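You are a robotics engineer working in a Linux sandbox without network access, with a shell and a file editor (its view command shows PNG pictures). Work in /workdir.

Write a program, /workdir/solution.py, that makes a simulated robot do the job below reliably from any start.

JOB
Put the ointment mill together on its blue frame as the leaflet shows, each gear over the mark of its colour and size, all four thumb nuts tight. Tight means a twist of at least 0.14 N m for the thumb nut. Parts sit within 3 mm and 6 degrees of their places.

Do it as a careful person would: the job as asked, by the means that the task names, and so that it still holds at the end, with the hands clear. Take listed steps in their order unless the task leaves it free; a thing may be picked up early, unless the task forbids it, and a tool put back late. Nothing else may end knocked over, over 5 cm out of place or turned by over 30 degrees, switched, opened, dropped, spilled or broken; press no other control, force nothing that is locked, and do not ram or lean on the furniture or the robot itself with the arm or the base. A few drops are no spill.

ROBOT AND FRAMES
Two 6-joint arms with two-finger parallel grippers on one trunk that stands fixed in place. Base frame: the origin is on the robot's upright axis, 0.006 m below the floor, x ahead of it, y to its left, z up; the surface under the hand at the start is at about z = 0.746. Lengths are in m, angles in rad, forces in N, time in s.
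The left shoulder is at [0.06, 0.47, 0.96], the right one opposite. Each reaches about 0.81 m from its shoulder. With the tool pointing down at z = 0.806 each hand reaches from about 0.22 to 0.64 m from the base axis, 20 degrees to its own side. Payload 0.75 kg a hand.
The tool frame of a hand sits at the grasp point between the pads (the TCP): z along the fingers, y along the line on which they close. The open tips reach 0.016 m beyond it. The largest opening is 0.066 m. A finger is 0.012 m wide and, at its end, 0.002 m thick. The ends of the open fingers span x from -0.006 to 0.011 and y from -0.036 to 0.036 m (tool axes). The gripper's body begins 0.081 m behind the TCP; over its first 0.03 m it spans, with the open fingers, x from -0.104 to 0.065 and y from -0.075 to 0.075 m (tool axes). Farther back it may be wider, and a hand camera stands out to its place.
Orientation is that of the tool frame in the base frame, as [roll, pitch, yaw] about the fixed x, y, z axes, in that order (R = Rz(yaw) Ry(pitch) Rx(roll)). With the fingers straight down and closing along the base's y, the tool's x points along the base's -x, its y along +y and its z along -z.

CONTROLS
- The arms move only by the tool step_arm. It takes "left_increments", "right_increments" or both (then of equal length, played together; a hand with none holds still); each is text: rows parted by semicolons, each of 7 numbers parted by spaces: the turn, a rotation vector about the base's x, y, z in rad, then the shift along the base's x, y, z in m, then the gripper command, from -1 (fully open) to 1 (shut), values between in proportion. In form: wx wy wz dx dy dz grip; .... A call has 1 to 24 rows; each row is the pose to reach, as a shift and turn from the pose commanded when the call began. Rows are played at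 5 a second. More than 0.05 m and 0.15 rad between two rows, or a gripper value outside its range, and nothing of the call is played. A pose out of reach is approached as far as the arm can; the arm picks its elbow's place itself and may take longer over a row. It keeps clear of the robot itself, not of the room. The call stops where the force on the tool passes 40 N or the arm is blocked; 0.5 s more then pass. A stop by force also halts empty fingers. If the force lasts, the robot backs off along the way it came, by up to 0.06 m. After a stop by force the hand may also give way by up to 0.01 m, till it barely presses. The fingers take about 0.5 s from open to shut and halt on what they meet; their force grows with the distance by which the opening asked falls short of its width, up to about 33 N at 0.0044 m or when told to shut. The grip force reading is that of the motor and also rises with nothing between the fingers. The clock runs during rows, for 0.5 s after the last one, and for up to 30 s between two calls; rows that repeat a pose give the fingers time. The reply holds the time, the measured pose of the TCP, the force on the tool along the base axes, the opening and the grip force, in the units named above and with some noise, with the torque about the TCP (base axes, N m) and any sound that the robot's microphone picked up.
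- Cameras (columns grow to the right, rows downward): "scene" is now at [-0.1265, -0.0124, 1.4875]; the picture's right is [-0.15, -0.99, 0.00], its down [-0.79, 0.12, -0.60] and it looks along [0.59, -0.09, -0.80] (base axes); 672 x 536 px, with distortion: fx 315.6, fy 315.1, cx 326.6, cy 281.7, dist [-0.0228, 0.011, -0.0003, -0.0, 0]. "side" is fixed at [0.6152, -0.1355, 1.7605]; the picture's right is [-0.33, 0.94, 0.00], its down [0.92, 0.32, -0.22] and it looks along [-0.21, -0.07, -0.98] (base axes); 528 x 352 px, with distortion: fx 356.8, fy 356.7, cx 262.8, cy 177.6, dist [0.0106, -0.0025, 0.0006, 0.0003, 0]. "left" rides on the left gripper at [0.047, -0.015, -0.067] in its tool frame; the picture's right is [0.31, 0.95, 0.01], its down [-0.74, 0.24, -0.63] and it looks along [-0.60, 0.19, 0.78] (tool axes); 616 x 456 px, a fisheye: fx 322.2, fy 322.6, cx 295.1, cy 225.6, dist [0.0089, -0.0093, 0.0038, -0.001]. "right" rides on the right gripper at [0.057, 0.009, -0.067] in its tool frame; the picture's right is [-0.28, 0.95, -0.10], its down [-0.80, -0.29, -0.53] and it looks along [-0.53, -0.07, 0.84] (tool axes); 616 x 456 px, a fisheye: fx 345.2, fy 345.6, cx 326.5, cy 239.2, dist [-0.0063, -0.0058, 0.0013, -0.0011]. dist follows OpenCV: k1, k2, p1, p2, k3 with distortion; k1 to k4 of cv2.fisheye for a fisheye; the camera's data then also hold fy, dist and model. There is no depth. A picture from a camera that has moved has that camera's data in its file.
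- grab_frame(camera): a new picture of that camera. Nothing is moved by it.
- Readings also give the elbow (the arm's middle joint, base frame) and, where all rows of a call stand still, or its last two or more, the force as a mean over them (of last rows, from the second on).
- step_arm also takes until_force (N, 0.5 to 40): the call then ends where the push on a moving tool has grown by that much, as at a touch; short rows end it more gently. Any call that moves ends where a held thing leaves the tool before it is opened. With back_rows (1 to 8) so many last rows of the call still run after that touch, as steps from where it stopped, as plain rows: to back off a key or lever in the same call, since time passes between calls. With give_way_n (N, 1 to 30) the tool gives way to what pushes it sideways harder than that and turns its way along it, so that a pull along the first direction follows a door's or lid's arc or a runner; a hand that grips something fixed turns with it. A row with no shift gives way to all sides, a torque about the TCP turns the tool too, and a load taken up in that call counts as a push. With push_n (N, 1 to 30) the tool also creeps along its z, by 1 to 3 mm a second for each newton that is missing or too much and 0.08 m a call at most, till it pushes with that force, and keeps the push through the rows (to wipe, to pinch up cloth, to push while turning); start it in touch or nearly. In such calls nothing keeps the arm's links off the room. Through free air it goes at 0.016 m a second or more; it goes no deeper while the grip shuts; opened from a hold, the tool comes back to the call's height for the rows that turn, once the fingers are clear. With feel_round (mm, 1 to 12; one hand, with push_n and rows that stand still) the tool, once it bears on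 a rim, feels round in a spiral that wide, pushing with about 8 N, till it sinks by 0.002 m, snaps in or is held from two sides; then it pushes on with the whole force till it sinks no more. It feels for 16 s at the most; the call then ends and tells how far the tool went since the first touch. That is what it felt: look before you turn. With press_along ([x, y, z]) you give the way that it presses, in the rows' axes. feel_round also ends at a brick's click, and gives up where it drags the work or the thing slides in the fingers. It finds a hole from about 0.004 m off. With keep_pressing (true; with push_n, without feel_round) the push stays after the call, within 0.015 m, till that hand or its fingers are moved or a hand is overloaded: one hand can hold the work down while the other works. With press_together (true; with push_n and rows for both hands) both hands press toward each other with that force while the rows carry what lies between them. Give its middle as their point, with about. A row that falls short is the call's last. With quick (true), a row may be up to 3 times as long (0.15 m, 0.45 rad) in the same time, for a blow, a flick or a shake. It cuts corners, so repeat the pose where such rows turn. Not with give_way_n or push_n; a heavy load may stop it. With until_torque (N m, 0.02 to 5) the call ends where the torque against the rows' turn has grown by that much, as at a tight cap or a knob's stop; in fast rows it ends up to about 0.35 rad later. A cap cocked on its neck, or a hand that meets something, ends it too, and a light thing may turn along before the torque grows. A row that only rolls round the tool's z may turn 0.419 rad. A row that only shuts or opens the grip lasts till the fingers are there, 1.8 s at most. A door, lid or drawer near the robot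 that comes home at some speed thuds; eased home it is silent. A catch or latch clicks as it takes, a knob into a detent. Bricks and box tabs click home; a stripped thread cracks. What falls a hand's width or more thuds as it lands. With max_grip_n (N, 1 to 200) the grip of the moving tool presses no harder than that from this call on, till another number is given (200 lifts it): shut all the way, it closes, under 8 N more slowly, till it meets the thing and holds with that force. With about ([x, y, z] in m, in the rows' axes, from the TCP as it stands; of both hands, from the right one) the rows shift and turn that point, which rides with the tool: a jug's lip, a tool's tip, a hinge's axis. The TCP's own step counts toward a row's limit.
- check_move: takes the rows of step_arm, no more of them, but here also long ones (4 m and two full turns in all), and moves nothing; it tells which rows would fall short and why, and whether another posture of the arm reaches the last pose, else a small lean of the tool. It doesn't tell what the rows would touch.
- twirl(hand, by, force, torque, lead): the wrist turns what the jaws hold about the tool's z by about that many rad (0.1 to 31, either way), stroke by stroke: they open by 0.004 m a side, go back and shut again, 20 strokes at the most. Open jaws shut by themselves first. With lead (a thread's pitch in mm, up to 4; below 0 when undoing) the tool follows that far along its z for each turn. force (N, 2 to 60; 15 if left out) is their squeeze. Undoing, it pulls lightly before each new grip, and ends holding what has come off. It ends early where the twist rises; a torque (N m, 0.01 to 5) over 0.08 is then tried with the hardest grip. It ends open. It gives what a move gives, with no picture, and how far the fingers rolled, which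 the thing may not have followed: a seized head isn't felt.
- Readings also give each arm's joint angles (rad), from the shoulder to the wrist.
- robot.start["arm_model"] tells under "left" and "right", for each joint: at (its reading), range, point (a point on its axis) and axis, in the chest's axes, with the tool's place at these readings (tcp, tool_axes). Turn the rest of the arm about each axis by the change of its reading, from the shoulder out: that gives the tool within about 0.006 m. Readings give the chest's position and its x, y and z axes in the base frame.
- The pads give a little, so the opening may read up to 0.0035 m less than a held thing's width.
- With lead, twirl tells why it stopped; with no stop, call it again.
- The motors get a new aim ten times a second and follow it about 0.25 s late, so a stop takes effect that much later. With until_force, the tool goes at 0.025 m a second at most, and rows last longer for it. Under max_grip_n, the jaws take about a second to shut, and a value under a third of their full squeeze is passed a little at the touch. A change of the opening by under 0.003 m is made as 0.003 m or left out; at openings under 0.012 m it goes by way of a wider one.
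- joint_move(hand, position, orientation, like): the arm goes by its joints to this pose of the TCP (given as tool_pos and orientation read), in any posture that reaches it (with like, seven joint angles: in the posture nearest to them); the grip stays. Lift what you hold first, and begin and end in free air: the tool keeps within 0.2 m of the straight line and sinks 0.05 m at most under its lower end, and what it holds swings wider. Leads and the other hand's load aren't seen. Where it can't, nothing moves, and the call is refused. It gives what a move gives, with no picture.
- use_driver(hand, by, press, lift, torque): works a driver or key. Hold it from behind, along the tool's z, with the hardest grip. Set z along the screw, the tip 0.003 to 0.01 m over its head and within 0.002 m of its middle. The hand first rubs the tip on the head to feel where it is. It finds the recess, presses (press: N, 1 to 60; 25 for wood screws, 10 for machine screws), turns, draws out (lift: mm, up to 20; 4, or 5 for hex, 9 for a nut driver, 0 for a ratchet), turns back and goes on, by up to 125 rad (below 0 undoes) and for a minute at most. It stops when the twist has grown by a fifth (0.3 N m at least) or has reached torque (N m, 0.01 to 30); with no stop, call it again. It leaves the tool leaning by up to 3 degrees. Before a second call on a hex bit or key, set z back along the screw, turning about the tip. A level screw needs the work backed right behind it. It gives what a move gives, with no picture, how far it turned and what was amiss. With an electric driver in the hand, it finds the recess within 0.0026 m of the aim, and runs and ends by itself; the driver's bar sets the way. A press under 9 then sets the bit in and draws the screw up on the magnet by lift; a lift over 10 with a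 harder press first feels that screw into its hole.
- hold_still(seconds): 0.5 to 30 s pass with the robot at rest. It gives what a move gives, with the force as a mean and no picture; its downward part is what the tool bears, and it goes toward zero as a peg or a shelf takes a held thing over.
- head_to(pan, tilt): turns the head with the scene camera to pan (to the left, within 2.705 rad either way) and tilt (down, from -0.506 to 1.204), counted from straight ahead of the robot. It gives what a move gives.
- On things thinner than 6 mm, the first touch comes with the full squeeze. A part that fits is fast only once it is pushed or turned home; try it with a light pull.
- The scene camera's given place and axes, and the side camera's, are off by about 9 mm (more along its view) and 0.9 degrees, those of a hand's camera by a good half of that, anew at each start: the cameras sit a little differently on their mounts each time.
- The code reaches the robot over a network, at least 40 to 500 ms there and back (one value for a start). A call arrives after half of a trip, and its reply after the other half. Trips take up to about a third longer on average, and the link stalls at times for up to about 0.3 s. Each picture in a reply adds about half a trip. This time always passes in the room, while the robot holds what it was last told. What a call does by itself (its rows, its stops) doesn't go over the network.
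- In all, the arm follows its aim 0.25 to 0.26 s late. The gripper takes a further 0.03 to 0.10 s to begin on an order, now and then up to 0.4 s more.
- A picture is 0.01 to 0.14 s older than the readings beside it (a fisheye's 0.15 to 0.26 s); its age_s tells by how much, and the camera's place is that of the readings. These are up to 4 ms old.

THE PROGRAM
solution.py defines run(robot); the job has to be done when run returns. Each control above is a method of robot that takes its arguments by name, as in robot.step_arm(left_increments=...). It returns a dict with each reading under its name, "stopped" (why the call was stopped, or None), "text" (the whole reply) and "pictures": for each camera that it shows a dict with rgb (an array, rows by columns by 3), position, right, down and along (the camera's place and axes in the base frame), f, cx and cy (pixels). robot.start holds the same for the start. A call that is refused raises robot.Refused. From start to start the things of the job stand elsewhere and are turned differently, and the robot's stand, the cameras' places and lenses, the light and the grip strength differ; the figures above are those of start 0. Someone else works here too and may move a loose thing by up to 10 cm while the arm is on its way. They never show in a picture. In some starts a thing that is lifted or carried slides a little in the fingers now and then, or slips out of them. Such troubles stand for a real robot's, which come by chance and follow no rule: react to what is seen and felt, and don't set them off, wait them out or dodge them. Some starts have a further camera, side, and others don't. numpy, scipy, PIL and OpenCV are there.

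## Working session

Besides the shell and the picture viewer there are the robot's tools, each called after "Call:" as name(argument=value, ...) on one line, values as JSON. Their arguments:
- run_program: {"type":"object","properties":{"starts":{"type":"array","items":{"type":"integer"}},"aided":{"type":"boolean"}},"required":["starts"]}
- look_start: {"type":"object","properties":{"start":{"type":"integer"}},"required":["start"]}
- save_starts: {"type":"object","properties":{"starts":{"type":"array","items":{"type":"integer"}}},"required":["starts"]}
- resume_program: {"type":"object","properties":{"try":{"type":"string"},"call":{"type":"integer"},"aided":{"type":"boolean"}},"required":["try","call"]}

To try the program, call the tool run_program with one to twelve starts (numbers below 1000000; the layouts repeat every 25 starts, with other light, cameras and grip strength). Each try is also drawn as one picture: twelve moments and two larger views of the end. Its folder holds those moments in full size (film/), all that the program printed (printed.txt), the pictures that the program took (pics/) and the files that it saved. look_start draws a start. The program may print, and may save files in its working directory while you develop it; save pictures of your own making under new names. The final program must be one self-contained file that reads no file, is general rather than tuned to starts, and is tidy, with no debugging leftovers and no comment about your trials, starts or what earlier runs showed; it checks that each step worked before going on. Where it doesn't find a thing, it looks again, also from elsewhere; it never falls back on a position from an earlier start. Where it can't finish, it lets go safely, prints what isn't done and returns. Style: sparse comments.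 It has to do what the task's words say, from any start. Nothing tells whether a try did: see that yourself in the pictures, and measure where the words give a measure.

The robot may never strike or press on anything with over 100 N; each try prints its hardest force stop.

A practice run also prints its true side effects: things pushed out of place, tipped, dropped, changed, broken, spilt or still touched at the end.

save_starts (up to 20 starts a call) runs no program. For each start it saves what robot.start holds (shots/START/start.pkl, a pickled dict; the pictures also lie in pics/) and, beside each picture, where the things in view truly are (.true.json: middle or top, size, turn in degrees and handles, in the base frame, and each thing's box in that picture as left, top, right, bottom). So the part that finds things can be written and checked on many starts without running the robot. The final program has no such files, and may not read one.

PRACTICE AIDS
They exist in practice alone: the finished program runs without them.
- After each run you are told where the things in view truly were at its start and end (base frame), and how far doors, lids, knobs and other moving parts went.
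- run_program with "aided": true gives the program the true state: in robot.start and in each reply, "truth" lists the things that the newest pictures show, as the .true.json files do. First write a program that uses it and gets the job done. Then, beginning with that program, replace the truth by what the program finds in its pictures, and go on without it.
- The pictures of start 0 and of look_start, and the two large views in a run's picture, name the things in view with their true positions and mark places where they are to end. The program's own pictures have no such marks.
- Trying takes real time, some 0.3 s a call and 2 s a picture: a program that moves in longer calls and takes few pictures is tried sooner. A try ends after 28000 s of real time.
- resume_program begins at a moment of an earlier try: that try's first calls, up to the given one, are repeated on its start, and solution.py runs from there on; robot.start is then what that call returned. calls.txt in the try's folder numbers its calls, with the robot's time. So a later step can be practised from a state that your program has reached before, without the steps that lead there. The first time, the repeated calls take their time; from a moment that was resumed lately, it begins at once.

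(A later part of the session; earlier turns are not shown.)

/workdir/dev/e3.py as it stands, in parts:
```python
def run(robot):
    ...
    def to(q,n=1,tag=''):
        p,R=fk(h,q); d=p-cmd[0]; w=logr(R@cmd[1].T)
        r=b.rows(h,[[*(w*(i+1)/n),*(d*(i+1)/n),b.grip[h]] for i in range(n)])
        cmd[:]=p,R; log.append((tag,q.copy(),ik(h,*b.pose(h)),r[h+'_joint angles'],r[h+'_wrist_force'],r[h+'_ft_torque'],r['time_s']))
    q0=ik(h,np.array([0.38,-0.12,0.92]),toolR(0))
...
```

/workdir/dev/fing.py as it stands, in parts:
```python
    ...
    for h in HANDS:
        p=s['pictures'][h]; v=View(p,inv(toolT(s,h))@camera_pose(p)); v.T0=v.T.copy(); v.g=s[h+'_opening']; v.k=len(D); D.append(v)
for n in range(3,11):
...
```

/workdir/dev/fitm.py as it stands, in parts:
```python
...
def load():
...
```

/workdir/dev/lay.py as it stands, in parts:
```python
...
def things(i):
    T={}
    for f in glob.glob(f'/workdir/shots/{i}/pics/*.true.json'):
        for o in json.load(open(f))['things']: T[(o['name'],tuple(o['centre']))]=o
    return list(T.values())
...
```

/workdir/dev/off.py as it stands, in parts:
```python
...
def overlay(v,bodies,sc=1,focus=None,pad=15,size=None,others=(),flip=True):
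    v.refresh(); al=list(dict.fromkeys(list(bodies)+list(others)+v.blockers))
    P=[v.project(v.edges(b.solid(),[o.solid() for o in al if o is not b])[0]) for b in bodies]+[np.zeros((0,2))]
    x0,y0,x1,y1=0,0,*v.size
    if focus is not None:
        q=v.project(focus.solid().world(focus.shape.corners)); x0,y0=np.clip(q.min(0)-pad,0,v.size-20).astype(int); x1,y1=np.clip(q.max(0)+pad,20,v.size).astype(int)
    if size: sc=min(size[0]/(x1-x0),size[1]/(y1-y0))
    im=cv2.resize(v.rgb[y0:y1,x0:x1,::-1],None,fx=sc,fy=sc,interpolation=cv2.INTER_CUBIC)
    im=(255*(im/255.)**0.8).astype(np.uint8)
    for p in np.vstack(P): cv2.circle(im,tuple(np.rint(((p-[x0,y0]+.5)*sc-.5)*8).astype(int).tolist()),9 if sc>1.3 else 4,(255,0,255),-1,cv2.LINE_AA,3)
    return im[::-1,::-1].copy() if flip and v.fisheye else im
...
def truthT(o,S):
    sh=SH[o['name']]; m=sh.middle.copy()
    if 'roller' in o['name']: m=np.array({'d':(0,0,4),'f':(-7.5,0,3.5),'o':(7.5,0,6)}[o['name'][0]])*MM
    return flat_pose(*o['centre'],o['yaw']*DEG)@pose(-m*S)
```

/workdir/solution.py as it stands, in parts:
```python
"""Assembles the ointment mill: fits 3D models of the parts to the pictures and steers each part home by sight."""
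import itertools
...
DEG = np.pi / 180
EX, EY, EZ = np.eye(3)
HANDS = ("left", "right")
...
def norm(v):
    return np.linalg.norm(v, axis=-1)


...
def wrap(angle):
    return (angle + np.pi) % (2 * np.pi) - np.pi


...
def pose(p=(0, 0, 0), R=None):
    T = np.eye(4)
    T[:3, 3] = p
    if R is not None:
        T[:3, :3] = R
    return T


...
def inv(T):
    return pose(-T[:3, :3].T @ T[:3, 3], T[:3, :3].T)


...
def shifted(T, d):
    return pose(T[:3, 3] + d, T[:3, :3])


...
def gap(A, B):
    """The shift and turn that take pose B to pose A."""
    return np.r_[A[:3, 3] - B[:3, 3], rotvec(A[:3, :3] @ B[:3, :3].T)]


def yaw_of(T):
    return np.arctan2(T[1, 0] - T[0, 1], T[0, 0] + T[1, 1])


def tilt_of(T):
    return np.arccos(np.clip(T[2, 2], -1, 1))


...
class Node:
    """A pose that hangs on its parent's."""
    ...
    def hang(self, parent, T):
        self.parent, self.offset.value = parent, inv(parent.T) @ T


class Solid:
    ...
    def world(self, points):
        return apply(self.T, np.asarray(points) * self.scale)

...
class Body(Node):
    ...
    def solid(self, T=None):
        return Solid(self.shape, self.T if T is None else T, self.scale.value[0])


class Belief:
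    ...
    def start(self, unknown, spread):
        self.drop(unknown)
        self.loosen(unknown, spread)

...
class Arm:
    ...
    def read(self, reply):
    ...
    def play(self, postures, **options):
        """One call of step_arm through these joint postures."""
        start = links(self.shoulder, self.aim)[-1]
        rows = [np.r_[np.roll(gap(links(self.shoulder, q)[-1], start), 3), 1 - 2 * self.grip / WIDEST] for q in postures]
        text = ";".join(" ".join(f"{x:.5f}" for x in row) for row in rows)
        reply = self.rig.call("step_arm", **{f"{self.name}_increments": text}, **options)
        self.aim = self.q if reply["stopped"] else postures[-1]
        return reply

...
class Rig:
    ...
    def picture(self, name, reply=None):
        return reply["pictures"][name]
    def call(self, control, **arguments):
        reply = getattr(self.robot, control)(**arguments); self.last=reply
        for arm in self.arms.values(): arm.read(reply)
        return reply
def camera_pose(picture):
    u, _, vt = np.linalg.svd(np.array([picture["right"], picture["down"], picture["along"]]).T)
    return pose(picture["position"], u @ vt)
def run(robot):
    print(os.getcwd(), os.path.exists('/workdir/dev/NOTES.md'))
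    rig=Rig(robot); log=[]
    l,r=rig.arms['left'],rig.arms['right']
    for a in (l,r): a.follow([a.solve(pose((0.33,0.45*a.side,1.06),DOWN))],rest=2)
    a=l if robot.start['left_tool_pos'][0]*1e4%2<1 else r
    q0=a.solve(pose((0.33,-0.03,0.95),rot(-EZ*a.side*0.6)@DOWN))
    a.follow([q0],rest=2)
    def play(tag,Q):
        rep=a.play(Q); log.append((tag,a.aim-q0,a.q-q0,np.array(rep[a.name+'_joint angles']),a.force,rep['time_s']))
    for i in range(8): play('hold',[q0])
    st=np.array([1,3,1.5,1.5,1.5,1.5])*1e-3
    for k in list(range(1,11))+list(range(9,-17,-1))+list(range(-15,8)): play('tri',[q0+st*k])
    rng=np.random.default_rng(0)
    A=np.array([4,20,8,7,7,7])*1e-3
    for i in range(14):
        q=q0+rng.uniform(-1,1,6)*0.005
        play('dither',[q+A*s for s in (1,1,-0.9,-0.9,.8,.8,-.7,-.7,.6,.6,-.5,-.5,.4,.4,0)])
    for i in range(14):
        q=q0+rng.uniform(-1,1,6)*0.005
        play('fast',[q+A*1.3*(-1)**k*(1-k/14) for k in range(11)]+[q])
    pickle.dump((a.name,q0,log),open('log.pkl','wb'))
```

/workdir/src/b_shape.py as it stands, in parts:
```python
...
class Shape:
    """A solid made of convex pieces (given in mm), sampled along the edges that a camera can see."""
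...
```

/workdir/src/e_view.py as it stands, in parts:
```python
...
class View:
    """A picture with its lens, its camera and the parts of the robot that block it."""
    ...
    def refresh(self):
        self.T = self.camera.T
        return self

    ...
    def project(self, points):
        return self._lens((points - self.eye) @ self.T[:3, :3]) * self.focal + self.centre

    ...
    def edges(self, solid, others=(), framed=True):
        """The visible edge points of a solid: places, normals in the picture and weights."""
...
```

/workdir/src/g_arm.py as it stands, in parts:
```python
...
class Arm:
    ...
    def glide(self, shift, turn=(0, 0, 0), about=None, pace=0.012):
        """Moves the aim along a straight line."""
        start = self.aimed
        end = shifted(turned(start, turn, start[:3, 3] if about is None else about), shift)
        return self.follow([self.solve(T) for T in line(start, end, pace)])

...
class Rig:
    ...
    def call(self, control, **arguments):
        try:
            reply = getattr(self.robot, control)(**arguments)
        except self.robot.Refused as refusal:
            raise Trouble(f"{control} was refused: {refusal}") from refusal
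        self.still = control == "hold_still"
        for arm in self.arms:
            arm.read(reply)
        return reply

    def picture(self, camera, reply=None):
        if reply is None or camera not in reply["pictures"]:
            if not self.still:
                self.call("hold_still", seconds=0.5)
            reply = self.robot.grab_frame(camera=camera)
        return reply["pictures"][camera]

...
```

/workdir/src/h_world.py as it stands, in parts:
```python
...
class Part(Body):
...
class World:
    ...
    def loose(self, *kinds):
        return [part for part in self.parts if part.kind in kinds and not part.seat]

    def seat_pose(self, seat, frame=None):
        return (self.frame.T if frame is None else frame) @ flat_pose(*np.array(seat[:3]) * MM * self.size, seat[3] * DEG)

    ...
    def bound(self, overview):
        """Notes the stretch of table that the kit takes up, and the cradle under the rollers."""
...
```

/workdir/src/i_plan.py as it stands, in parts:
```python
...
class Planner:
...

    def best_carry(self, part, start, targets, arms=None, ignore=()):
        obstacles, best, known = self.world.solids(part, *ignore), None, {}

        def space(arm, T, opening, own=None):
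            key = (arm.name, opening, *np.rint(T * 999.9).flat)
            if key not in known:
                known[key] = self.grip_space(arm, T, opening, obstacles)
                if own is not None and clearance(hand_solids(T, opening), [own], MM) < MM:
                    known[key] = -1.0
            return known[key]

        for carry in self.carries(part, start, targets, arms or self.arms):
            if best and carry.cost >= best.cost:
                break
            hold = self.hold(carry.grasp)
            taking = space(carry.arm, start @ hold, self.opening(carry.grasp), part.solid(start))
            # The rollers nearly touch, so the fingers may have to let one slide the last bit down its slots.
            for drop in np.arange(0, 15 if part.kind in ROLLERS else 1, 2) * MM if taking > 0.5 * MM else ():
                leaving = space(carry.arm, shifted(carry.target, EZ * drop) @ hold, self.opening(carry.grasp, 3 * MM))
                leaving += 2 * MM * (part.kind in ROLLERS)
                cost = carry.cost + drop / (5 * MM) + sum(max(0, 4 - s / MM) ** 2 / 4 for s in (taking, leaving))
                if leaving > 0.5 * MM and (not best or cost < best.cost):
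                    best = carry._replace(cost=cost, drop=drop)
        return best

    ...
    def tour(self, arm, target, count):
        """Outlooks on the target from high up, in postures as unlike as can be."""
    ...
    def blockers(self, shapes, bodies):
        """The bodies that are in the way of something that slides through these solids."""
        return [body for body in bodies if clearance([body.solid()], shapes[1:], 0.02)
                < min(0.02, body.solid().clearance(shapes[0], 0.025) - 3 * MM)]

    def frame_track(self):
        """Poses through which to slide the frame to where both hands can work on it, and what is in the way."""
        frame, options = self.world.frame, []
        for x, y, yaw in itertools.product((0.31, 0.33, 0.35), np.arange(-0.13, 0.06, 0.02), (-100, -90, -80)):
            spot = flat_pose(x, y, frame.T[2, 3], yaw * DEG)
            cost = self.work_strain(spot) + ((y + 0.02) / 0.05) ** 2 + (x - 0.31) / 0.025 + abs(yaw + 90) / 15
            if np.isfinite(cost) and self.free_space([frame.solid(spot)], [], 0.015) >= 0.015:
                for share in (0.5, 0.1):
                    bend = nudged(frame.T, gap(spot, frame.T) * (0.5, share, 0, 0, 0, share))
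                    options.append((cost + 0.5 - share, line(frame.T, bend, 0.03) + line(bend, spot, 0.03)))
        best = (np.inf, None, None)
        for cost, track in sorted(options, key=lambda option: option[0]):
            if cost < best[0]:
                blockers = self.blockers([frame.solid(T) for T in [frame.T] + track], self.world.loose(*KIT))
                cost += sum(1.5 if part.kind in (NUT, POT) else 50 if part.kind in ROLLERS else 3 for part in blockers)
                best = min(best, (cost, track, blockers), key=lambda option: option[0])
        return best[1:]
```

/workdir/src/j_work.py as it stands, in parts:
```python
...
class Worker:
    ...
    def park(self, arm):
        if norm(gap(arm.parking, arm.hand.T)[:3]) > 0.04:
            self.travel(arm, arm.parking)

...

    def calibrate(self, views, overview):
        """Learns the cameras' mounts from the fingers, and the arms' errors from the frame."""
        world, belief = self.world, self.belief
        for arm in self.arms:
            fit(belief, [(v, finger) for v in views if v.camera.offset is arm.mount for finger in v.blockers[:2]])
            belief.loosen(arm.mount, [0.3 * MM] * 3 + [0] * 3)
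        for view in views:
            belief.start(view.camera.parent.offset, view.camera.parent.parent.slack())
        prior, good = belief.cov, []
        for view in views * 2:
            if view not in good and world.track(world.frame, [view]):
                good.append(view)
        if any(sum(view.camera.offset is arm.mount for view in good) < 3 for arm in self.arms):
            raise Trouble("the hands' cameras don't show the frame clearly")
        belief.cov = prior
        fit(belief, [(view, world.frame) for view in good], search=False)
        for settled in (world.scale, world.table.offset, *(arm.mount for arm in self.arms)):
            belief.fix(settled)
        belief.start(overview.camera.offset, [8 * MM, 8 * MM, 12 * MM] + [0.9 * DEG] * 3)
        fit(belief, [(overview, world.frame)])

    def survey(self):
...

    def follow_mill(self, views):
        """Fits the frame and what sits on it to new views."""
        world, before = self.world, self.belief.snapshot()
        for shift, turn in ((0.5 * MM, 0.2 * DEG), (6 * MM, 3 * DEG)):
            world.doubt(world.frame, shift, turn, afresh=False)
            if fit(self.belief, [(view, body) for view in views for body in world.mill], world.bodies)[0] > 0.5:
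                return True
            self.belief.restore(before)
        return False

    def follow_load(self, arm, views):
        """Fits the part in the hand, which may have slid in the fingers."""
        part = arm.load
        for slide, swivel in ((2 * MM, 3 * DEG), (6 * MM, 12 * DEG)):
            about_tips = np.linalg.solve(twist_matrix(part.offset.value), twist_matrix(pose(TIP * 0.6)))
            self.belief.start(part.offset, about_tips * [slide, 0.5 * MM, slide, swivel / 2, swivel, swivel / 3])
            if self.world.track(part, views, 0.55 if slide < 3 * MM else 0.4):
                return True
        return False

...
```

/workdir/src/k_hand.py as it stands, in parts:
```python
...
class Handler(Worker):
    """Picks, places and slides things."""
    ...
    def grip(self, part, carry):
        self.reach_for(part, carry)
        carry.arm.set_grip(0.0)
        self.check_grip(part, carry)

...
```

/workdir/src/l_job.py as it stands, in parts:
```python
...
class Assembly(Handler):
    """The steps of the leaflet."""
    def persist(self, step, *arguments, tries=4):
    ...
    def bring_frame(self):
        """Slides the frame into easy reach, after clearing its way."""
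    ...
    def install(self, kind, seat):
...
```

```bash
cd /workdir && df -h . | tail -1 && cat > dev/wrap.py <<'E'

# ======== development wrapper: logging, overlays, checkpoints
import pickle, time, os, re, io, traceback, functools
np.set_printoptions(precision=1, suppress=True, linewidth=220)
_G = globals()
class D:
    n = 0; t = 0.0; depth = 0; truth = {}; job = None; out = None; pending = []; live = False; shares = []
def _names():
    N = {k: v for k, v in _G.items() if isinstance(v, (Shape, Kind)) or (isinstance(v, type) and v.__module__ == Shape.__module__)}
    N.update({k + '.shape': v.shape for k, v in list(N.items()) if isinstance(v, Kind)}); N.update({'F%d' % k: v for k, v in FINGERS.items()})
    return N
def dump(obj, f):
    ids = {id(v): k for k, v in _names().items()}
    class P(pickle.Pickler):
        def persistent_id(s, o): return 'robot' if isinstance(o, Proxy) else ids.get(id(o))
    with open(f, 'wb') as h: P(h).dump(obj)
def undump(f, robot=None):
    N = _names(); N['robot'] = robot
    class U(pickle.Unpickler):
        def persistent_load(s, k): return N[k]
    return U(open(f, 'rb')).load()
_vi = View.__init__
def _vinit(s, picture, camera, blockers=()):
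    _vi(s, picture, camera, blockers); s.meta = {k: v for k, v in picture.items() if k != 'rgb'}
    if D.live: D.pending.append(s)
def _vset(s, d):
    _vi(s, dict(d['meta'], rgb=cv2.imread(d['meta']['file'])[:, :, ::-1]), Node(None, d['T'])); s.__dict__.update(d)
def _vcopy(s):
    v = object.__new__(View); v.__dict__.update(s.__dict__); return v
View.__init__ = _vinit; View.__setstate__ = _vset; View.__copy__ = _vcopy
View.__getstate__ = lambda s: {k: getattr(s, k) for k in ('meta', 'camera', 'blockers', 'T')}
def L(*a):
    line_ = '%4d %5.0f ' % (D.n, D.t) + ' ' * D.depth + ' '.join(('%.2f' % x if isinstance(x, float) else str(x)) for x in a)
    if D.out: D.out.write(line_ + '\n'); D.out.flush()
    else: print(line_)
class Proxy:
    def __init__(s, r): s.r = r; s.start = r.start; s.Refused = r.Refused
    def __getattr__(s, name):
        def f(**kw):
            D.n += 1; rep = getattr(s.r, name)(**kw); D.t = rep.get('time_s', D.t)
            if rep.get('stopped') or name in ('twirl',): L('!!', name, rep.get('stopped'), rep['text'][:300].split('time_s')[0].replace('\n', ' '))
            if name == 'grab_frame':
                p = rep['pictures'][kw['camera']]; p['file'] = os.path.abspath('raw/%04d_%s.png' % (D.n, kw['camera']))
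                cv2.imwrite(p['file'], np.ascontiguousarray(p['rgb'][:, :, ::-1])); D.truth = rep.get('truth', [])
            else:
                D.calls.write('%d %s %s\n' % (D.n, name, ' '.join('%s %s F%s o%.1f' % (h[0], np.array(rep[h + '_tool_pos']) * 1e3, np.array(rep[h + '_wrist_force']), rep[h + '_opening'] * 1e3) for h in HANDS if h + '_increments' in kw or kw.get('hand') == h) + ' '.join(' d%s' % (np.array(v.split(';')[-1].split(), float) * 1e3) for k, v in kw.items() if 'incr' in k))); D.calls.flush()
            return rep
        return f
def draw(v, bodies, sc=1.5):
    v.refresh(); al = list(bodies) + v.blockers
    im = cv2.resize(v.rgb[:, :, ::-1], None, fx=sc, fy=sc, interpolation=cv2.INTER_CUBIC); im = (255 * (im / 255.) ** 0.75).astype(np.uint8)
    for b in list(bodies) + v.blockers[:2]:
        col = (0, 255, 0) if any(a.load is b for a in D.job.arms) else (255, 0, 255)
        for p in v.project(v.edges(b.solid(), [o.solid() for o in al if o is not b])[0]):
            cv2.circle(im, tuple(np.rint(((p + .5) * sc - .5) * 8).astype(int).tolist()), 6, col, -1, cv2.LINE_AA, 3)
    return im[::-1, ::-1].copy() if v.fisheye else im
def flush():
    for v in D.pending:
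        if D.job.world.frame: cv2.imwrite(v.meta['file'].replace('raw/', 'ov/').replace('.png', '.jpg'), draw(v, D.job.world.bodies))
    D.pending = []
def told(x):
    if isinstance(x, Carry): return '<%s c%.1f lean%.0f drop%.0f>' % (x.arm.name, x.cost, np.arccos(-x.grasp.R[2, 2]) / DEG, x.drop * 1e3)
    if isinstance(x, (Arm, Body, Kind)): return x.name
    if isinstance(x, np.ndarray) and x.shape == (4, 4): return '%s@%.0f' % (x[:3, 3] * 1e3, yaw_of(x) / DEG)
    if isinstance(x, (float, np.floating)): return '%.4f' % x
    if isinstance(x, (bool, np.bool_, int, str, Exception)) or x is None: return str(x)
    if isinstance(x, (list, tuple)) and len(x) < 5: return '(' + ','.join(told(y) for y in x) + ')'
    return '.'
def trace(cls, name, enter=True, after=None, save=False, ov=False):
    if not hasattr(cls, name): return
    f = getattr(cls, name)
    def g(s, *a, **k):
        if enter: L(name, *[told(x) for x in a])
        if save and D.live: dump((D.job, a, k), 'st/%04d_%s.pkl' % (D.n, name))
        ctx = after(s, *a, **k) if after else None
        if ctx: next(ctx)
        D.depth += 1; t = time.process_time()
        try: r = f(s, *a, **k)
        except Trouble as e:
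            if not hasattr(e, 'told'): L('TROUBLE', name, e); e.told = 1
            raise
        finally:
            D.depth -= 1
            if ov and D.live: flush()
        if ctx: L('=' + name, *ctx.send(r))
        if time.process_time() - t > 6 and cls in (Planner, World): L('slow', name, time.process_time() - t)
        return r
    setattr(cls, name, g)
def mmdeg(e): return np.r_[e[:3] * 1e3, e[3:] / DEG]
def true_of(part):
    C = [o for o in D.truth if o['name'].endswith(part.name)]
    if not C: return ''
    m = part.solid().middle; o = min(C, key=lambda o: norm(m - o['centre'])); return 'vs truth %s yaw %.0f/%.0f tilt %.0f/%s' % ((m - o['centre']) * 1e3, yaw_of(part.T) / DEG, o['yaw'], tilt_of(part.T) / DEG, o['tilt'])
def a_settle(s, rider, target, *a, **k):
    n = D.n; r = yield; yield r, D.n - n, mmdeg(gap(rider.T, target)), 'lead', (s.aimed - s.hand.T)[:3, 3] * 1e3
def a_track(s, part, views, *a, **k):
    T = inv(views[0].camera.T) @ part.T; D.shares = []; r = yield; C = views[0].camera.T
    yield part.name, float(r), D.shares, 'moved', mmdeg(gap(part.T, C @ T)), true_of(part)
def a_mill(s, views, *a, **k):
    F = s.world.frame; T = [inv(v.camera.T) @ F.T @ pose((0, .03, .08)) for v in views]; D.shares = []; r = yield
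    yield r, D.shares, *[mmdeg(gap(F.T @ pose((0, .03, .08)), v.camera.T @ t)) for v, t in zip(views, T)], true_of(F)
def a_sink(s, arm, part, target, *a, **k):
    n = D.n; r = yield; yield D.n - n, mmdeg(gap(part.T, target)), 'lead', (arm.aimed - arm.hand.T)[:3, 3] * 1e3, 'F', arm.force
def a_ret(s, *a, **k):
    r = yield; yield [told(x) for x in a[:1]] + [told(r)]
def a_travel(s, arm, goal):
    r = yield; yield arm.name, told(goal), mmdeg(gap(arm.hand.T, goal))
def a_grip(s, opening):
    r = yield; yield s.name, opening * 1e3, s.opening * 1e3
def a_find(s, kind, *a, **k):
    r = yield; yield [kind.name] + [true_of(p) or told(p.T) for p in r]
_fit, _ps = fit, paint_share
def fit(*a, **k):
    r = _fit(*a, **k); D.shares.append('%.2f/%d' % r); return r
def paint_share(*a, **k):
    r = _ps(*a, **k); D.shares.append('p%.2f' % r); return r
_mf = Handler.misfit
def _misfit(part, target):
    r = _mf(part, target); L('misfit', part.name, float(r), mmdeg(gap(inv(target) @ part.T, np.eye(4)))); return r
Handler.misfit = staticmethod(_misfit)
trace(Arm, 'settle', False, a_settle); trace(Arm, 'set_grip', False, a_grip); trace(World, 'track', False, a_track, save=True); trace(World, 'find', False, a_find, save=True)
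trace(Worker, 'follow_mill', False, a_mill, save=True); trace(Worker, 'travel', False, a_travel); trace(Handler, 'sink', False, a_sink)
trace(Worker, 'calibrate', save=True); trace(Worker, 'follow_load', False, ov=True)
for n_ in ('best_carry', 'ferry', 'vantage', 'frame_track'): trace(Planner, n_, False, a_ret, save=True)
for n_ in 'survey search_table reach_for pick insert jiggle release set_down fit_in slide put_aside bring_frame install recover tighten shift_cradle relocate inspect'.split(): trace(Assembly, n_, ov=True)
trace(Assembly, 'sight', False, ov=True)
def checkpoint(job, tag):
    job.rig.call('hold_still', seconds=0.5); dump(job, 'ck_%04d_%s.pkl' % (D.n, tag)); L('CHECKPOINT', tag)
_run = _G.get('run')
def run(robot):
    for d in ('raw', 'ov', 'st'): os.makedirs(d, exist_ok=True)
    D.out, D.calls, D.live = open('log.txt', 'w'), open('moves.txt', 'w'), True; D.truth = robot.start.get('truth', [])
    D.start = int(re.findall(r'start(\d+)', os.getcwd())[-1]); t0 = time.time()
    try: scenario(Proxy(robot))
    except Exception: s = traceback.format_exc(); L(s); print(s[-500:])
    try: flush(); dump(D.job, 'end.pkl')
    except Exception: pass
    print('calls', D.n, 'wall', round(time.time() - t0), 'cpu', round(time.process_time()))
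E
cat > dev/s1.py <<'E'
def scenario(robot):
    D.job = job = Assembly(robot)
    job.survey(); checkpoint(job, 'survey')
    job.persist(job.bring_frame); checkpoint(job, 'frame')
    for i, (kind, seat) in enumerate(STEPS[:9]):
        job.persist(job.install, kind, seat, tries=2); checkpoint(job, 'step%d' % i)
E
cat > dev/mk.sh <<'E'
#!/bin/sh
cd /workdir; cat src/*.py dev/wrap.py dev/$1.py > solution.py; python3 -m pyflakes solution.py 2>/dev/null | head; python3 -m py_compile solution.py
E
cat > dev/env.py <<'E'
import os; os.environ['OMP_NUM_THREADS']=os.environ['OPENBLAS_NUM_THREADS']='1'
exec(open('/workdir/dev/off.py').read()); exec(compile(open('/workdir/dev/wrap.py').read(),'/workdir/dev/wrap.py','exec'))
def ld(pat):
    r=undump(sorted(glob.glob('/workdir/runs/'+pat))[0]); D.job=r[0] if isinstance(r,tuple) else r; return r
E
chmod +x dev/mk.sh; dev/mk.sh s1
cat > dev/fake.py <<'E'
# offline dry run of the planning with true poses and an ideal robot (no pictures)
exec(open('/workdir/dev/env.py').read())
KN={'mill frame':FRAME,'drive roller':DRIVE,'feed roller':FEED,'outlet roller':OUTLET,'clamp bar':BAR,'gear guard':GUARD,'hopper':HOPPER,'outlet chute':CHUTE,'catch pot':POT,'thumb nut':NUT}
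class Fake:
    class Refused(Exception): pass
    def __init__(s,n): s.start=pickle.load(open(f'/workdir/shots/{n}/start.pkl','rb')); s.r=dict(s.start,stopped=None,text='')
    def step_arm(s,**k):
        D.n+=1
        for h in HANDS:
            if h+'_increments' in k:
                R=np.array([r.split() for r in k[h+'_increments'].split(';')],float); r=R[-1]; D.t+=.2*len(R)+.7
                d=np.diff(np.vstack([np.zeros(7),R]),axis=0); assert norm(d[:,3:6]).max()<.05 and len(R)<=24 and abs(r[6])<=1
                s.r[h+'_tool_pos']=s.r[h+'_tool_pos']+r[3:6]; s.r[h+'_orientation']=(Rotation.from_rotvec(r[:3])*Rotation.from_euler('xyz',s.r[h+'_orientation'])).as_euler('xyz')
                s.r[h+'_opening']=.033*(1-r[6]) if r[6]<1 else s.r[h+'_opening']-.01*(getattr(s,'g',0)<1); s.g=r[6]
        return s.r
    def hold_still(s,**k): return s.r
    head_to=hold_still
def fake(n,dx=0,dy=0):
    robot=Fake(n); D.job=job=Assembly(robot); w=job.world; T=things(n); f=[o for o in T if o['name']=='mill frame'][0]; D.n=D.t=0
    w.scale.value=np.array([sum(f['size'])/.576*.994]); w.table.offset.value=pose((.45,0,f['foot_top_z'][0]))
    for o in T:
        if o['name'] in KN:
            k=KN[o['name']]; P=shifted(truthT(o,w.size),(dx,dy,0))
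            if k not in ROLLERS: P[2,3]=w.height
            if k is FRAME: w.frame=Part(k,w,P)
            else: w.parts.append(Part(k,w,P))
    pic=robot.start['pictures']; w.bound(View(pic['scene'],Node(None,shifted(camera_pose(pic['scene']),(dx,dy,0)))))
    for a in job.arms: a.view=View(pic[a.name],Node(a.hand,a.mount))
    job.rig.look=lambda a:a.view; job.sight=lambda *a:None; job.follow_mill=job.follow_load=lambda *a:True; job.check_grip=lambda *a:None; w.track=lambda *a:1
    def sink(arm,part,target,floor): arm.glide((target-part.T)[:3,3]+EZ*max(floor,0)); return max(floor,0)
    job.sink=sink
    for a in job.arms: job.park(a)
    return job
if __name__=='__main__':
    for n in eval(sys.argv[1]):
        if len(sys.argv)<3: D.out=open('/workdir/tmp/fake%d.txt'%n,'w')
        t=time.time(); job=fake(n); bad=[]
        try:
            print(n,[len(job.plan.tour(a,job.world.frame.T[:3,3]+EZ*.04,6)) for a in job.arms],end=' '); tr,bl=job.plan.frame_track(); print(told(tr[-1]),[b.name for b in bl],end=' ')
            job.bring_frame()
            for k,seat in STEPS:
                try: job.install(k,seat)
                except Trouble as e:
                    bad.append(str(e)); p=job.world.loose(k)[0]; p.hang(job.world.frame,job.world.seat_pose(seat)); p.seat=seat
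                    for a in job.arms: a.load=None
        except Trouble as e: bad.append(str(e))
        print(bad,'sim',round(D.t),'cpu',round(time.time()-t),flush=True)
E
timeout 500 python3 dev/fake.py "[0]"; grep -v -e settle -e misfit -e set_grip tmp/fake0.txt | cut -c1-150 | head -70
```

```text
/dev/vda        252G  1.8G   80G   3% /
0 [6, 6] [ 310. -130.  746.]@-90 ['pot'] [] sim 481 cpu 28
   1     4 =travel left [ 330.  450. 1060.]@0 [ 0. -0. 14.  0. -0.  0.]
   2     5 =travel right [ 330. -450. 1060.]@0 [ 0.  0. 14. -0. -0. -0.]
   2     5 =frame_track (.,(pot))
   2     5 bring_frame
   2     5  =frame_track (.,(pot))
   2     5  put_aside pot .
   2     5    =best_carry pot <left c0.0 lean0 drop0>
   2     5   =ferry pot <left c0.0 lean0 drop0>
   2     5   pick pot <left c0.0 lean0 drop0>
   2     5    reach_for pot <left c0.0 lean0 drop0>
   3    10     =travel left [307.  -51.8 826. ]@-90 [ 0. -0. 14. -0. -0.  0.]
   9    17   set_down pot <left c0.0 lean0 drop0>
  10    20    =travel left [262.   69.2 796.5]@-55 [ 0. -0. 14.  0. -0.  0.]
  12    22    release pot <left c0.0 lean0 drop0> . [260.  72. 746.]@-65
  14    25  =best_carry frame <right c0.0 lean0 drop0>
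  14    25  slide frame frame <right c0.0 lean0 drop0> . 0.0170
  15    29   =travel left [ 330.  450. 1060.]@0 [ 0. -0. 14.  0. -0.  0.]
  15    29   reach_for frame <right c0.0 lean0 drop0>
  16    32    =travel right [ 455.2 -215.3  866.8]@0 [ 0. -0. 14. -0. -0.  0.]
  33    56  =travel right [ 241.9 -210.3 1034.4]@45 [ 0. -0. 14. -0. -0. -0.]
  34    61  =travel right [ 345.1 -193.3  962.5]@13 [-0. -0. 14.  0.  0. -0.]
  35    65  =travel left [266.9 -25.7 943.7]@-60 [ 0. -0. 14. -0.  0.  0.]
  36    69  =travel left [  91.6 -103.3  948.4]@-83 [ 0. -0. 14. -0.  0.  0.]
  36    69 install drive roller (0,31,82,0)
  36    69  =best_carry drive roller <left c4.8 lean33 drop6>
  36    69  pick drive roller <left c4.8 lean33 drop6>
  36    69   reach_for drive roller <left c4.8 lean33 drop6>
  38    76     =travel right [ 330. -450. 1060.]@0 [ 0. -0. 14. -0. -0. -0.]
  40    83    =travel left [594.6  68.7 839.5]@-45 [ 0. -0. 14. -0.  0.  0.]
  46    90  fit_in drive roller <left c4.8 lean33 drop6> (0,31,82,0)
  48    96   =travel left [ 336.6 -139.4  873.4]@-41 [ 0. -0. 14. -0.  0.  0.]
  48    96   =vantage right [ 327.1 -284.6  939.6]@137
  49   100   =travel right [ 327.1 -284.6  939.6]@137 [-0. -0. 14. -0.  0. -0.]
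  49   100   insert drive roller <left c4.8 lean33 drop6> . (left,right)
  52   103   release drive roller <left c4.8 lean33 drop6> frame [ 339.5 -130.   824. ]@-90
  54   106 install feed roller (0,68,82,0)
  54   106  =best_carry feed roller <left c4.9 lean30 drop14>
  54   106  pick feed roller <left c4.9 lean30 drop14>
  54   106   reach_for feed roller <left c4.9 lean30 drop14>
  55   110    =travel left [491.8  89.7 840.8]@-94 [ 0. -0. 14. -0.  0.  0.]
  61   118  fit_in feed roller <left c4.9 lean30 drop14> (0,68,82,0)
  62   123   =travel left [ 374.7 -125.1  873.6]@-90 [-0. -0. 14. -0.  0.  0.]
  62   123   =vantage right [ 383.3 -269.2  951. ]@90
  63   125   =travel right [ 383.3 -269.2  951. ]@90 [-0. -0. 14. -0.  0. -0.]
  63   125   insert feed roller <left c4.9 lean30 drop14> . (left,right)
  66   128   release feed roller <left c4.9 lean30 drop14> frame [ 374.7 -130.   824. ]@-90
  68   131 install outlet roller (0,-6,82,0)
  68   131  =best_carry outlet roller <left c1.8 lean36 drop4>
  68   131  pick outlet roller <left c1.8 lean36 drop4>
  68   131   reach_for outlet roller <left c1.8 lean36 drop4>
  69   135    =travel left [516.   81.9 829.7]@55 [-0. -0. 14. -0.  0.  0.]
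  75   142  fit_in outlet roller <left c1.8 lean36 drop4> (0,-6,82,0)
  76   148   =travel left [ 298.2 -130.7  870.7]@59 [-0.  0. 14. -0.  0.  0.]
  76   148   =vantage right [ 391.5 -212.6  988.3]@135
  77   150   =travel right [ 391.5 -212.6  988.3]@135 [-0. -0. 14.  0. -0. -0.]
  77   150   insert outlet roller <left c1.8 lean36 drop4> . (left,right)
  80   153   release outlet roller <left c1.8 lean36 drop4> frame [ 304.3 -130.   824. ]@-90
  82   156 install pot (0,-87.4000,12,0)
  82   156  =best_carry pot <right c0.0 lean0 drop0>
  82   156  pick pot <right c0.0 lean0 drop0>
  82   156   reach_for pot <right c0.0 lean0 drop0>
  84   162     =travel left [ 330.  450. 1060.]@0 [-0.  0. 14. -0.  0.  0.]
  85   166    =travel right [261.5  75.1 826. ]@63 [-0. -0. 14. -0. -0. -0.]
  91   174  fit_in pot <right c0.0 lean0 drop0> (0,-87.4000,12,0)
  93   180   =travel right [ 228.  -128.1  807.9]@-9 [ 0. -0. 14. -0.  0. -0.]
  93   180   =vantage left [306.6  73.1 891.9]@-167
  94   184   =travel left [306.6  73.1 891.9]@-167 [-0.  0. 14.  0.  0. -0.]
  94   184   insert pot <right c0.0 lean0 drop0> . (right,left)
  97   187   release pot <right c0.0 lean0 drop0> frame [ 226.9 -130.   757.4]@-130
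  99   190 install chute (0,-43,12,0)
```

```bash
cd /workdir
(nice -n 19 python3 dev/fake.py "range(1,25)" > tmp/a.txt 2>&1 &)
```

```text
(no output)
```

Call:
run_program(starts=[12,22,21,5], aided=true)

```text
start 12: the program ran to its end; ended at 288 s after 164 calls; force stops 1, the hardest at 40 N; side effects: none; picture: runs/010_start12/film.png
truly, at the start (base frame, m): mill frame middle [0.469, -0.146, 0.813], turned -100.0 degrees; drive roller middle [0.628, 0.102, 0.787], turned -81.0 degrees; feed roller middle [0.51, 0.091, 0.786], turned -81.0 degrees; outlet roller middle [0.571, 0.086, 0.789], turned -81.0 degrees; clamp bar middle [0.545, -0.298, 0.759], turned -91.0 degrees; gear guard middle [0.493, -0.4, 0.807], turned -82.0 degrees; clamp bar middle [0.537, -0.338, 0.759], turned -88.0 degrees; gear guard middle [0.546, -0.458, 0.807], turned 87.0 degrees; hopper middle [0.321, -0.421, 0.769], turned -87.0 degrees; outlet chute middle [0.361, -0.31, 0.784], turned -18.0 degrees; catch pot middle [0.344, 0.006, 0.764], turned -87.0 degrees; thumb nut middle [0.291, 0.121, 0.756], turned -140.0 degrees; thumb nut middle [0.392, 0.166, 0.756], turned -168.0 degrees; thumb nut middle [0.362, 0.098, 0.756], turned -175.0 degrees; thumb nut middle [0.422, 0.045, 0.756], turned 157.0 degrees; roller cradle middle [0.57, 0.093, 0.762], turned -81.0 degrees
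truly, at the end (base frame, m): mill frame middle [0.397, -0.096, 0.813], turned -129.0 degrees; drive roller middle [0.628, 0.102, 0.787], turned -81.0 degrees; feed roller middle [0.51, 0.091, 0.786], turned -81.0 degrees; outlet roller middle [0.571, 0.086, 0.789], turned -81.0 degrees; clamp bar middle [0.545, -0.298, 0.759], turned -91.0 degrees; gear guard middle [0.493, -0.4, 0.807], turned -82.0 degrees; clamp bar middle [0.537, -0.338, 0.759], turned -88.0 degrees; gear guard middle [0.546, -0.458, 0.807], turned 87.0 degrees; hopper middle [0.321, -0.421, 0.769], turned -87.0 degrees; outlet chute middle [0.361, -0.31, 0.784], turned -18.0 degrees; catch pot middle [0.279, 0.182, 0.764], turned -86.0 degrees; thumb nut middle [0.291, 0.121, 0.756], turned -140.0 degrees; thumb nut middle [0.392, 0.166, 0.756], turned -168.0 degrees; thumb nut middle [0.362, 0.098, 0.756], turned -175.0 degrees; thumb nut middle [0.338, 0.161, 0.756], turned 158.0 degrees; roller cradle middle [0.57, 0.093, 0.762], turned -81.0 degrees
ckpoint(job, 'frame')
    ~~~~~~~~~~~^^^^^^^^^^^^^^^^^
  File "solution.py", line 1861, in persist
    self.recover(trouble)
    ~~~~~~~~~~~~^^^^^^^^^
  File "solution.py", line 1986, in g
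    try: r = f(s, *a, **k)
             ~^^^^^^^^^^^^
  File "solution.py", line 1873, in recover
    self.world.forget(trouble.part)
    ~~~~~~~~~~~~~~~~~^^^^^^^^^^^^^^
  File "solution.py", line 1288, in forget
    self.parts.remove(part)
    ~~~~~~~~~~~~~~~~~^^^^^^
ValueError: list.remove(x): x not in list

calls 164 wall 424 cpu 82

start 22: the program ran to its end; ended at 175 s after 95 calls; force stops 0; side effects: none; picture: runs/010_start22/film.png
truly, at the start (base frame, m): mill frame middle [0.471, -0.08, 0.809], turned -90.0 degrees; drive roller middle [0.65, 0.142, 0.784], turned -101.0 degrees; feed roller middle [0.537, 0.171, 0.784], turned -101.0 degrees; outlet roller middle [0.591, 0.146, 0.786], turned -101.0 degrees; clamp bar middle [0.59, -0.246, 0.757], turned -83.0 degrees; gear guard middle [0.556, -0.365, 0.803], turned -92.0 degrees; clamp bar middle [0.552, -0.309, 0.757], turned -91.0 degrees; gear guard middle [0.587, -0.415, 0.803], turned 79.0 degrees; hopper middle [0.387, -0.363, 0.766], turned -118.0 degrees; outlet chute middle [0.411, -0.24, 0.781], turned -17.0 degrees; catch pot middle [0.386, 0.079, 0.762], turned -90.0 degrees; thumb nut middle [0.349, 0.198, 0.754], turned 157.0 degrees; thumb nut middle [0.436, 0.218, 0.754], turned 169.0 degrees; thumb nut middle [0.44, 0.121, 0.754], turned -161.0 degrees; thumb nut middle [0.401, 0.184, 0.754], turned 158.0 degrees; roller cradle middle [0.593, 0.153, 0.76], turned -101.0 degrees
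truly, at the end (base frame, m): mill frame middle [0.358, -0.083, 0.809], turned -110.0 degrees; drive roller middle [0.65, 0.142, 0.784], turned -101.0 degrees; feed roller middle [0.537, 0.171, 0.784], turned -101.0 degrees; outlet roller middle [0.591, 0.146, 0.786], turned -101.0 degrees; clamp bar middle [0.59, -0.246, 0.757], turned -83.0 degrees; gear guard middle [0.556, -0.365, 0.803], turned -92.0 degrees; clamp bar middle [0.552, -0.309, 0.757], turned -91.0 degrees; gear guard middle [0.587, -0.415, 0.803], turned 79.0 degrees; hopper middle [0.387, -0.363, 0.766], turned -118.0 degrees; outlet chute middle [0.411, -0.24, 0.781], turned -17.0 degrees; catch pot middle [0.386, 0.079, 0.762], turned -90.0 degrees; thumb nut middle [0.349, 0.198, 0.754], turned 157.0 degrees; thumb nut middle [0.436, 0.218, 0.754], turned 169.0 degrees; thumb nut middle [0.44, 0.121, 0.754], turned -161.0 degrees; thumb nut middle [0.401, 0.184, 0.754], turned 158.0 degrees; epidermis block middle [0.382, -0.492, 0.757], turned -127.0 degrees
ckpoint(job, 'frame')
    ~~~~~~~~~~~^^^^^^^^^^^^^^^^^
  File "solution.py", line 1861, in persist
    self.recover(trouble)
    ~~~~~~~~~~~~^^^^^^^^^
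  File "solution.py", line 1986, in g
    try: r = f(s, *a, **k)
             ~^^^^^^^^^^^^
  File "solution.py", line 1873, in recover
    self.world.forget(trouble.part)
    ~~~~~~~~~~~~~~~~~^^^^^^^^^^^^^^
  File "solution.py", line 1288, in forget
    self.parts.remove(part)
    ~~~~~~~~~~~~~~~~~^^^^^^
ValueError: list.remove(x): x not in list

calls 95 wall 328 cpu 79

start 21: the program ran to its end; ended at 279 s after 172 calls; force stops 3, the hardest at 40 N; side effects: none; picture: runs/010_start21/film.png
truly, at the start (base frame, m): mill frame middle [0.488, -0.035, 0.803], turned -96.0 degrees; drive roller middle [0.609, 0.159, 0.778], turned -97.0 degrees; feed roller middle [0.494, 0.179, 0.777], turned -97.0 degrees; outlet roller middle [0.55, 0.158, 0.779], turned -97.0 degrees; clamp bar middle [0.528, -0.198, 0.75], turned -75.0 degrees; gear guard middle [0.569, -0.288, 0.797], turned -84.0 degrees; clamp bar middle [0.536, -0.25, 0.75], turned -81.0 degrees; gear guard middle [0.509, -0.354, 0.797], turned 106.0 degrees; hopper middle [0.377, -0.279, 0.76], turned -88.0 degrees; outlet chute middle [0.303, -0.048, 0.774], turned 21.0 degrees; catch pot middle [0.318, 0.061, 0.755], turned -106.0 degrees; thumb nut middle [0.347, 0.245, 0.747], turned 144.0 degrees; thumb nut middle [0.351, 0.195, 0.747], turned 169.0 degrees; thumb nut middle [0.305, 0.176, 0.747], turned 162.0 degrees; thumb nut middle [0.409, 0.155, 0.747], turned -174.0 degrees; roller cradle middle [0.551, 0.165, 0.754], turned -97.0 degrees
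truly, at the end (base frame, m): mill frame middle [0.391, -0.059, 0.803], turned -106.0 degrees; drive roller middle [0.609, 0.159, 0.778], turned -97.0 degrees; feed roller middle [0.494, 0.179, 0.777], turned -97.0 degrees; outlet roller middle [0.55, 0.158, 0.779], turned -97.0 degrees; clamp bar middle [0.528, -0.198, 0.75], turned -75.0 degrees; gear guard middle [0.569, -0.288, 0.797], turned -84.0 degrees; clamp bar middle [0.536, -0.25, 0.75], turned -81.0 degrees; gear guard middle [0.509, -0.354, 0.797], turned 106.0 degrees; hopper middle [0.377, -0.279, 0.76], turned -88.0 degrees; outlet chute middle [0.282, -0.245, 0.774], turned 21.0 degrees; catch pot middle [0.243, 0.161, 0.755], turned -146.0 degrees; thumb nut middle [0.347, 0.245, 0.747], turned 144.0 degrees; thumb nut middle [0.351, 0.195, 0.747], turned 169.0 degrees; thumb nut middle [0.305, 0.176, 0.747], turned 162.0 degrees; thumb nut middle [0.409, 0.155, 0.747], turned -174.0 degrees; epidermis block middle [0.36, -0.421, 0.748], turned -51.0 degrees
ckpoint(job, 'frame')
    ~~~~~~~~~~~^^^^^^^^^^^^^^^^^
  File "solution.py", line 1861, in persist
    self.recover(trouble)
    ~~~~~~~~~~~~^^^^^^^^^
  File "solution.py", line 1986, in g
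    try: r = f(s, *a, **k)
             ~^^^^^^^^^^^^
  File "solution.py", line 1873, in recover
    self.world.forget(trouble.part)
    ~~~~~~~~~~~~~~~~~^^^^^^^^^^^^^^
  File "solution.py", line 1288, in forget
    self.parts.remove(part)
    ~~~~~~~~~~~~~~~~~^^^^^^
ValueError: list.remove(x): x not in list

calls 172 wall 418 cpu 83

start 5: the program ran to its end; ended at 237 s after 135 calls; force stops 7, the hardest at 40 N; side effects: none; picture: runs/010_start5/film.png
truly, at the start (base frame, m): mill frame middle [0.517, -0.033, 0.812], turned -86.0 degrees; drive roller middle [0.626, 0.208, 0.787], turned -93.0 degrees; feed roller middle [0.511, 0.22, 0.786], turned -93.0 degrees; outlet roller middle [0.568, 0.204, 0.789], turned -93.0 degrees; clamp bar middle [0.578, -0.191, 0.759], turned -94.0 degrees; gear guard middle [0.6, -0.292, 0.806], turned -85.0 degrees; clamp bar middle [0.609, -0.247, 0.759], turned -91.0 degrees; gear guard middle [0.653, -0.345, 0.806], turned 89.0 degrees; hopper middle [0.391, -0.27, 0.769], turned -70.0 degrees; outlet chute middle [0.447, -0.195, 0.783], turned 16.0 degrees; catch pot middle [0.347, 0.069, 0.764], turned -73.0 degrees; thumb nut middle [0.363, 0.315, 0.757], turned 168.0 degrees; thumb nut middle [0.416, 0.285, 0.757], turned 156.0 degrees; thumb nut middle [0.323, 0.153, 0.757], turned -137.0 degrees; thumb nut middle [0.394, 0.125, 0.757], turned -160.0 degrees; epidermis block middle [0.432, -0.429, 0.759], turned -95.0 degrees
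truly, at the end (base frame, m): mill frame middle [0.434, -0.064, 0.812], turned -99.0 degrees; drive roller middle [0.626, 0.208, 0.787], turned -93.0 degrees; feed roller middle [0.511, 0.22, 0.786], turned -93.0 degrees; outlet roller middle [0.568, 0.204, 0.789], turned -93.0 degrees; clamp bar middle [0.578, -0.191, 0.759], turned -94.0 degrees; gear guard middle [0.6, -0.292, 0.806], turned -85.0 degrees; clamp bar middle [0.609, -0.247, 0.759], turned -91.0 degrees; gear guard middle [0.653, -0.345, 0.806], turned 89.0 degrees; hopper middle [0.391, -0.27, 0.769], turned -70.0 degrees; outlet chute middle [0.447, -0.195, 0.783], turned 16.0 degrees; catch pot middle [0.254, 0.156, 0.764], turned -73.0 degrees; thumb nut middle [0.363, 0.315, 0.757], turned 168.0 degrees; thumb nut middle [0.416, 0.285, 0.757], turned 156.0 degrees; thumb nut middle [0.323, 0.153, 0.757], turned -137.0 degrees; thumb nut middle [0.394, 0.125, 0.757], turned -160.0 degrees; epidermis block middle [0.432, -0.429, 0.759], turned -95.0 degrees
ckpoint(job, 'frame')
    ~~~~~~~~~~~^^^^^^^^^^^^^^^^^
  File "solution.py", line 1861, in persist
    self.recover(trouble)
    ~~~~~~~~~~~~^^^^^^^^^
  File "solution.py", line 1986, in g
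    try: r = f(s, *a, **k)
             ~^^^^^^^^^^^^
  File "solution.py", line 1873, in recover
    self.world.forget(trouble.part)
    ~~~~~~~~~~~~~~~~~^^^^^^^^^^^^^^
  File "solution.py", line 1288, in forget
    self.parts.remove(part)
    ~~~~~~~~~~~~~~~~~^^^^^^
ValueError: list.remove(x): x not in list

calls 135 wall 385 cpu 82
```

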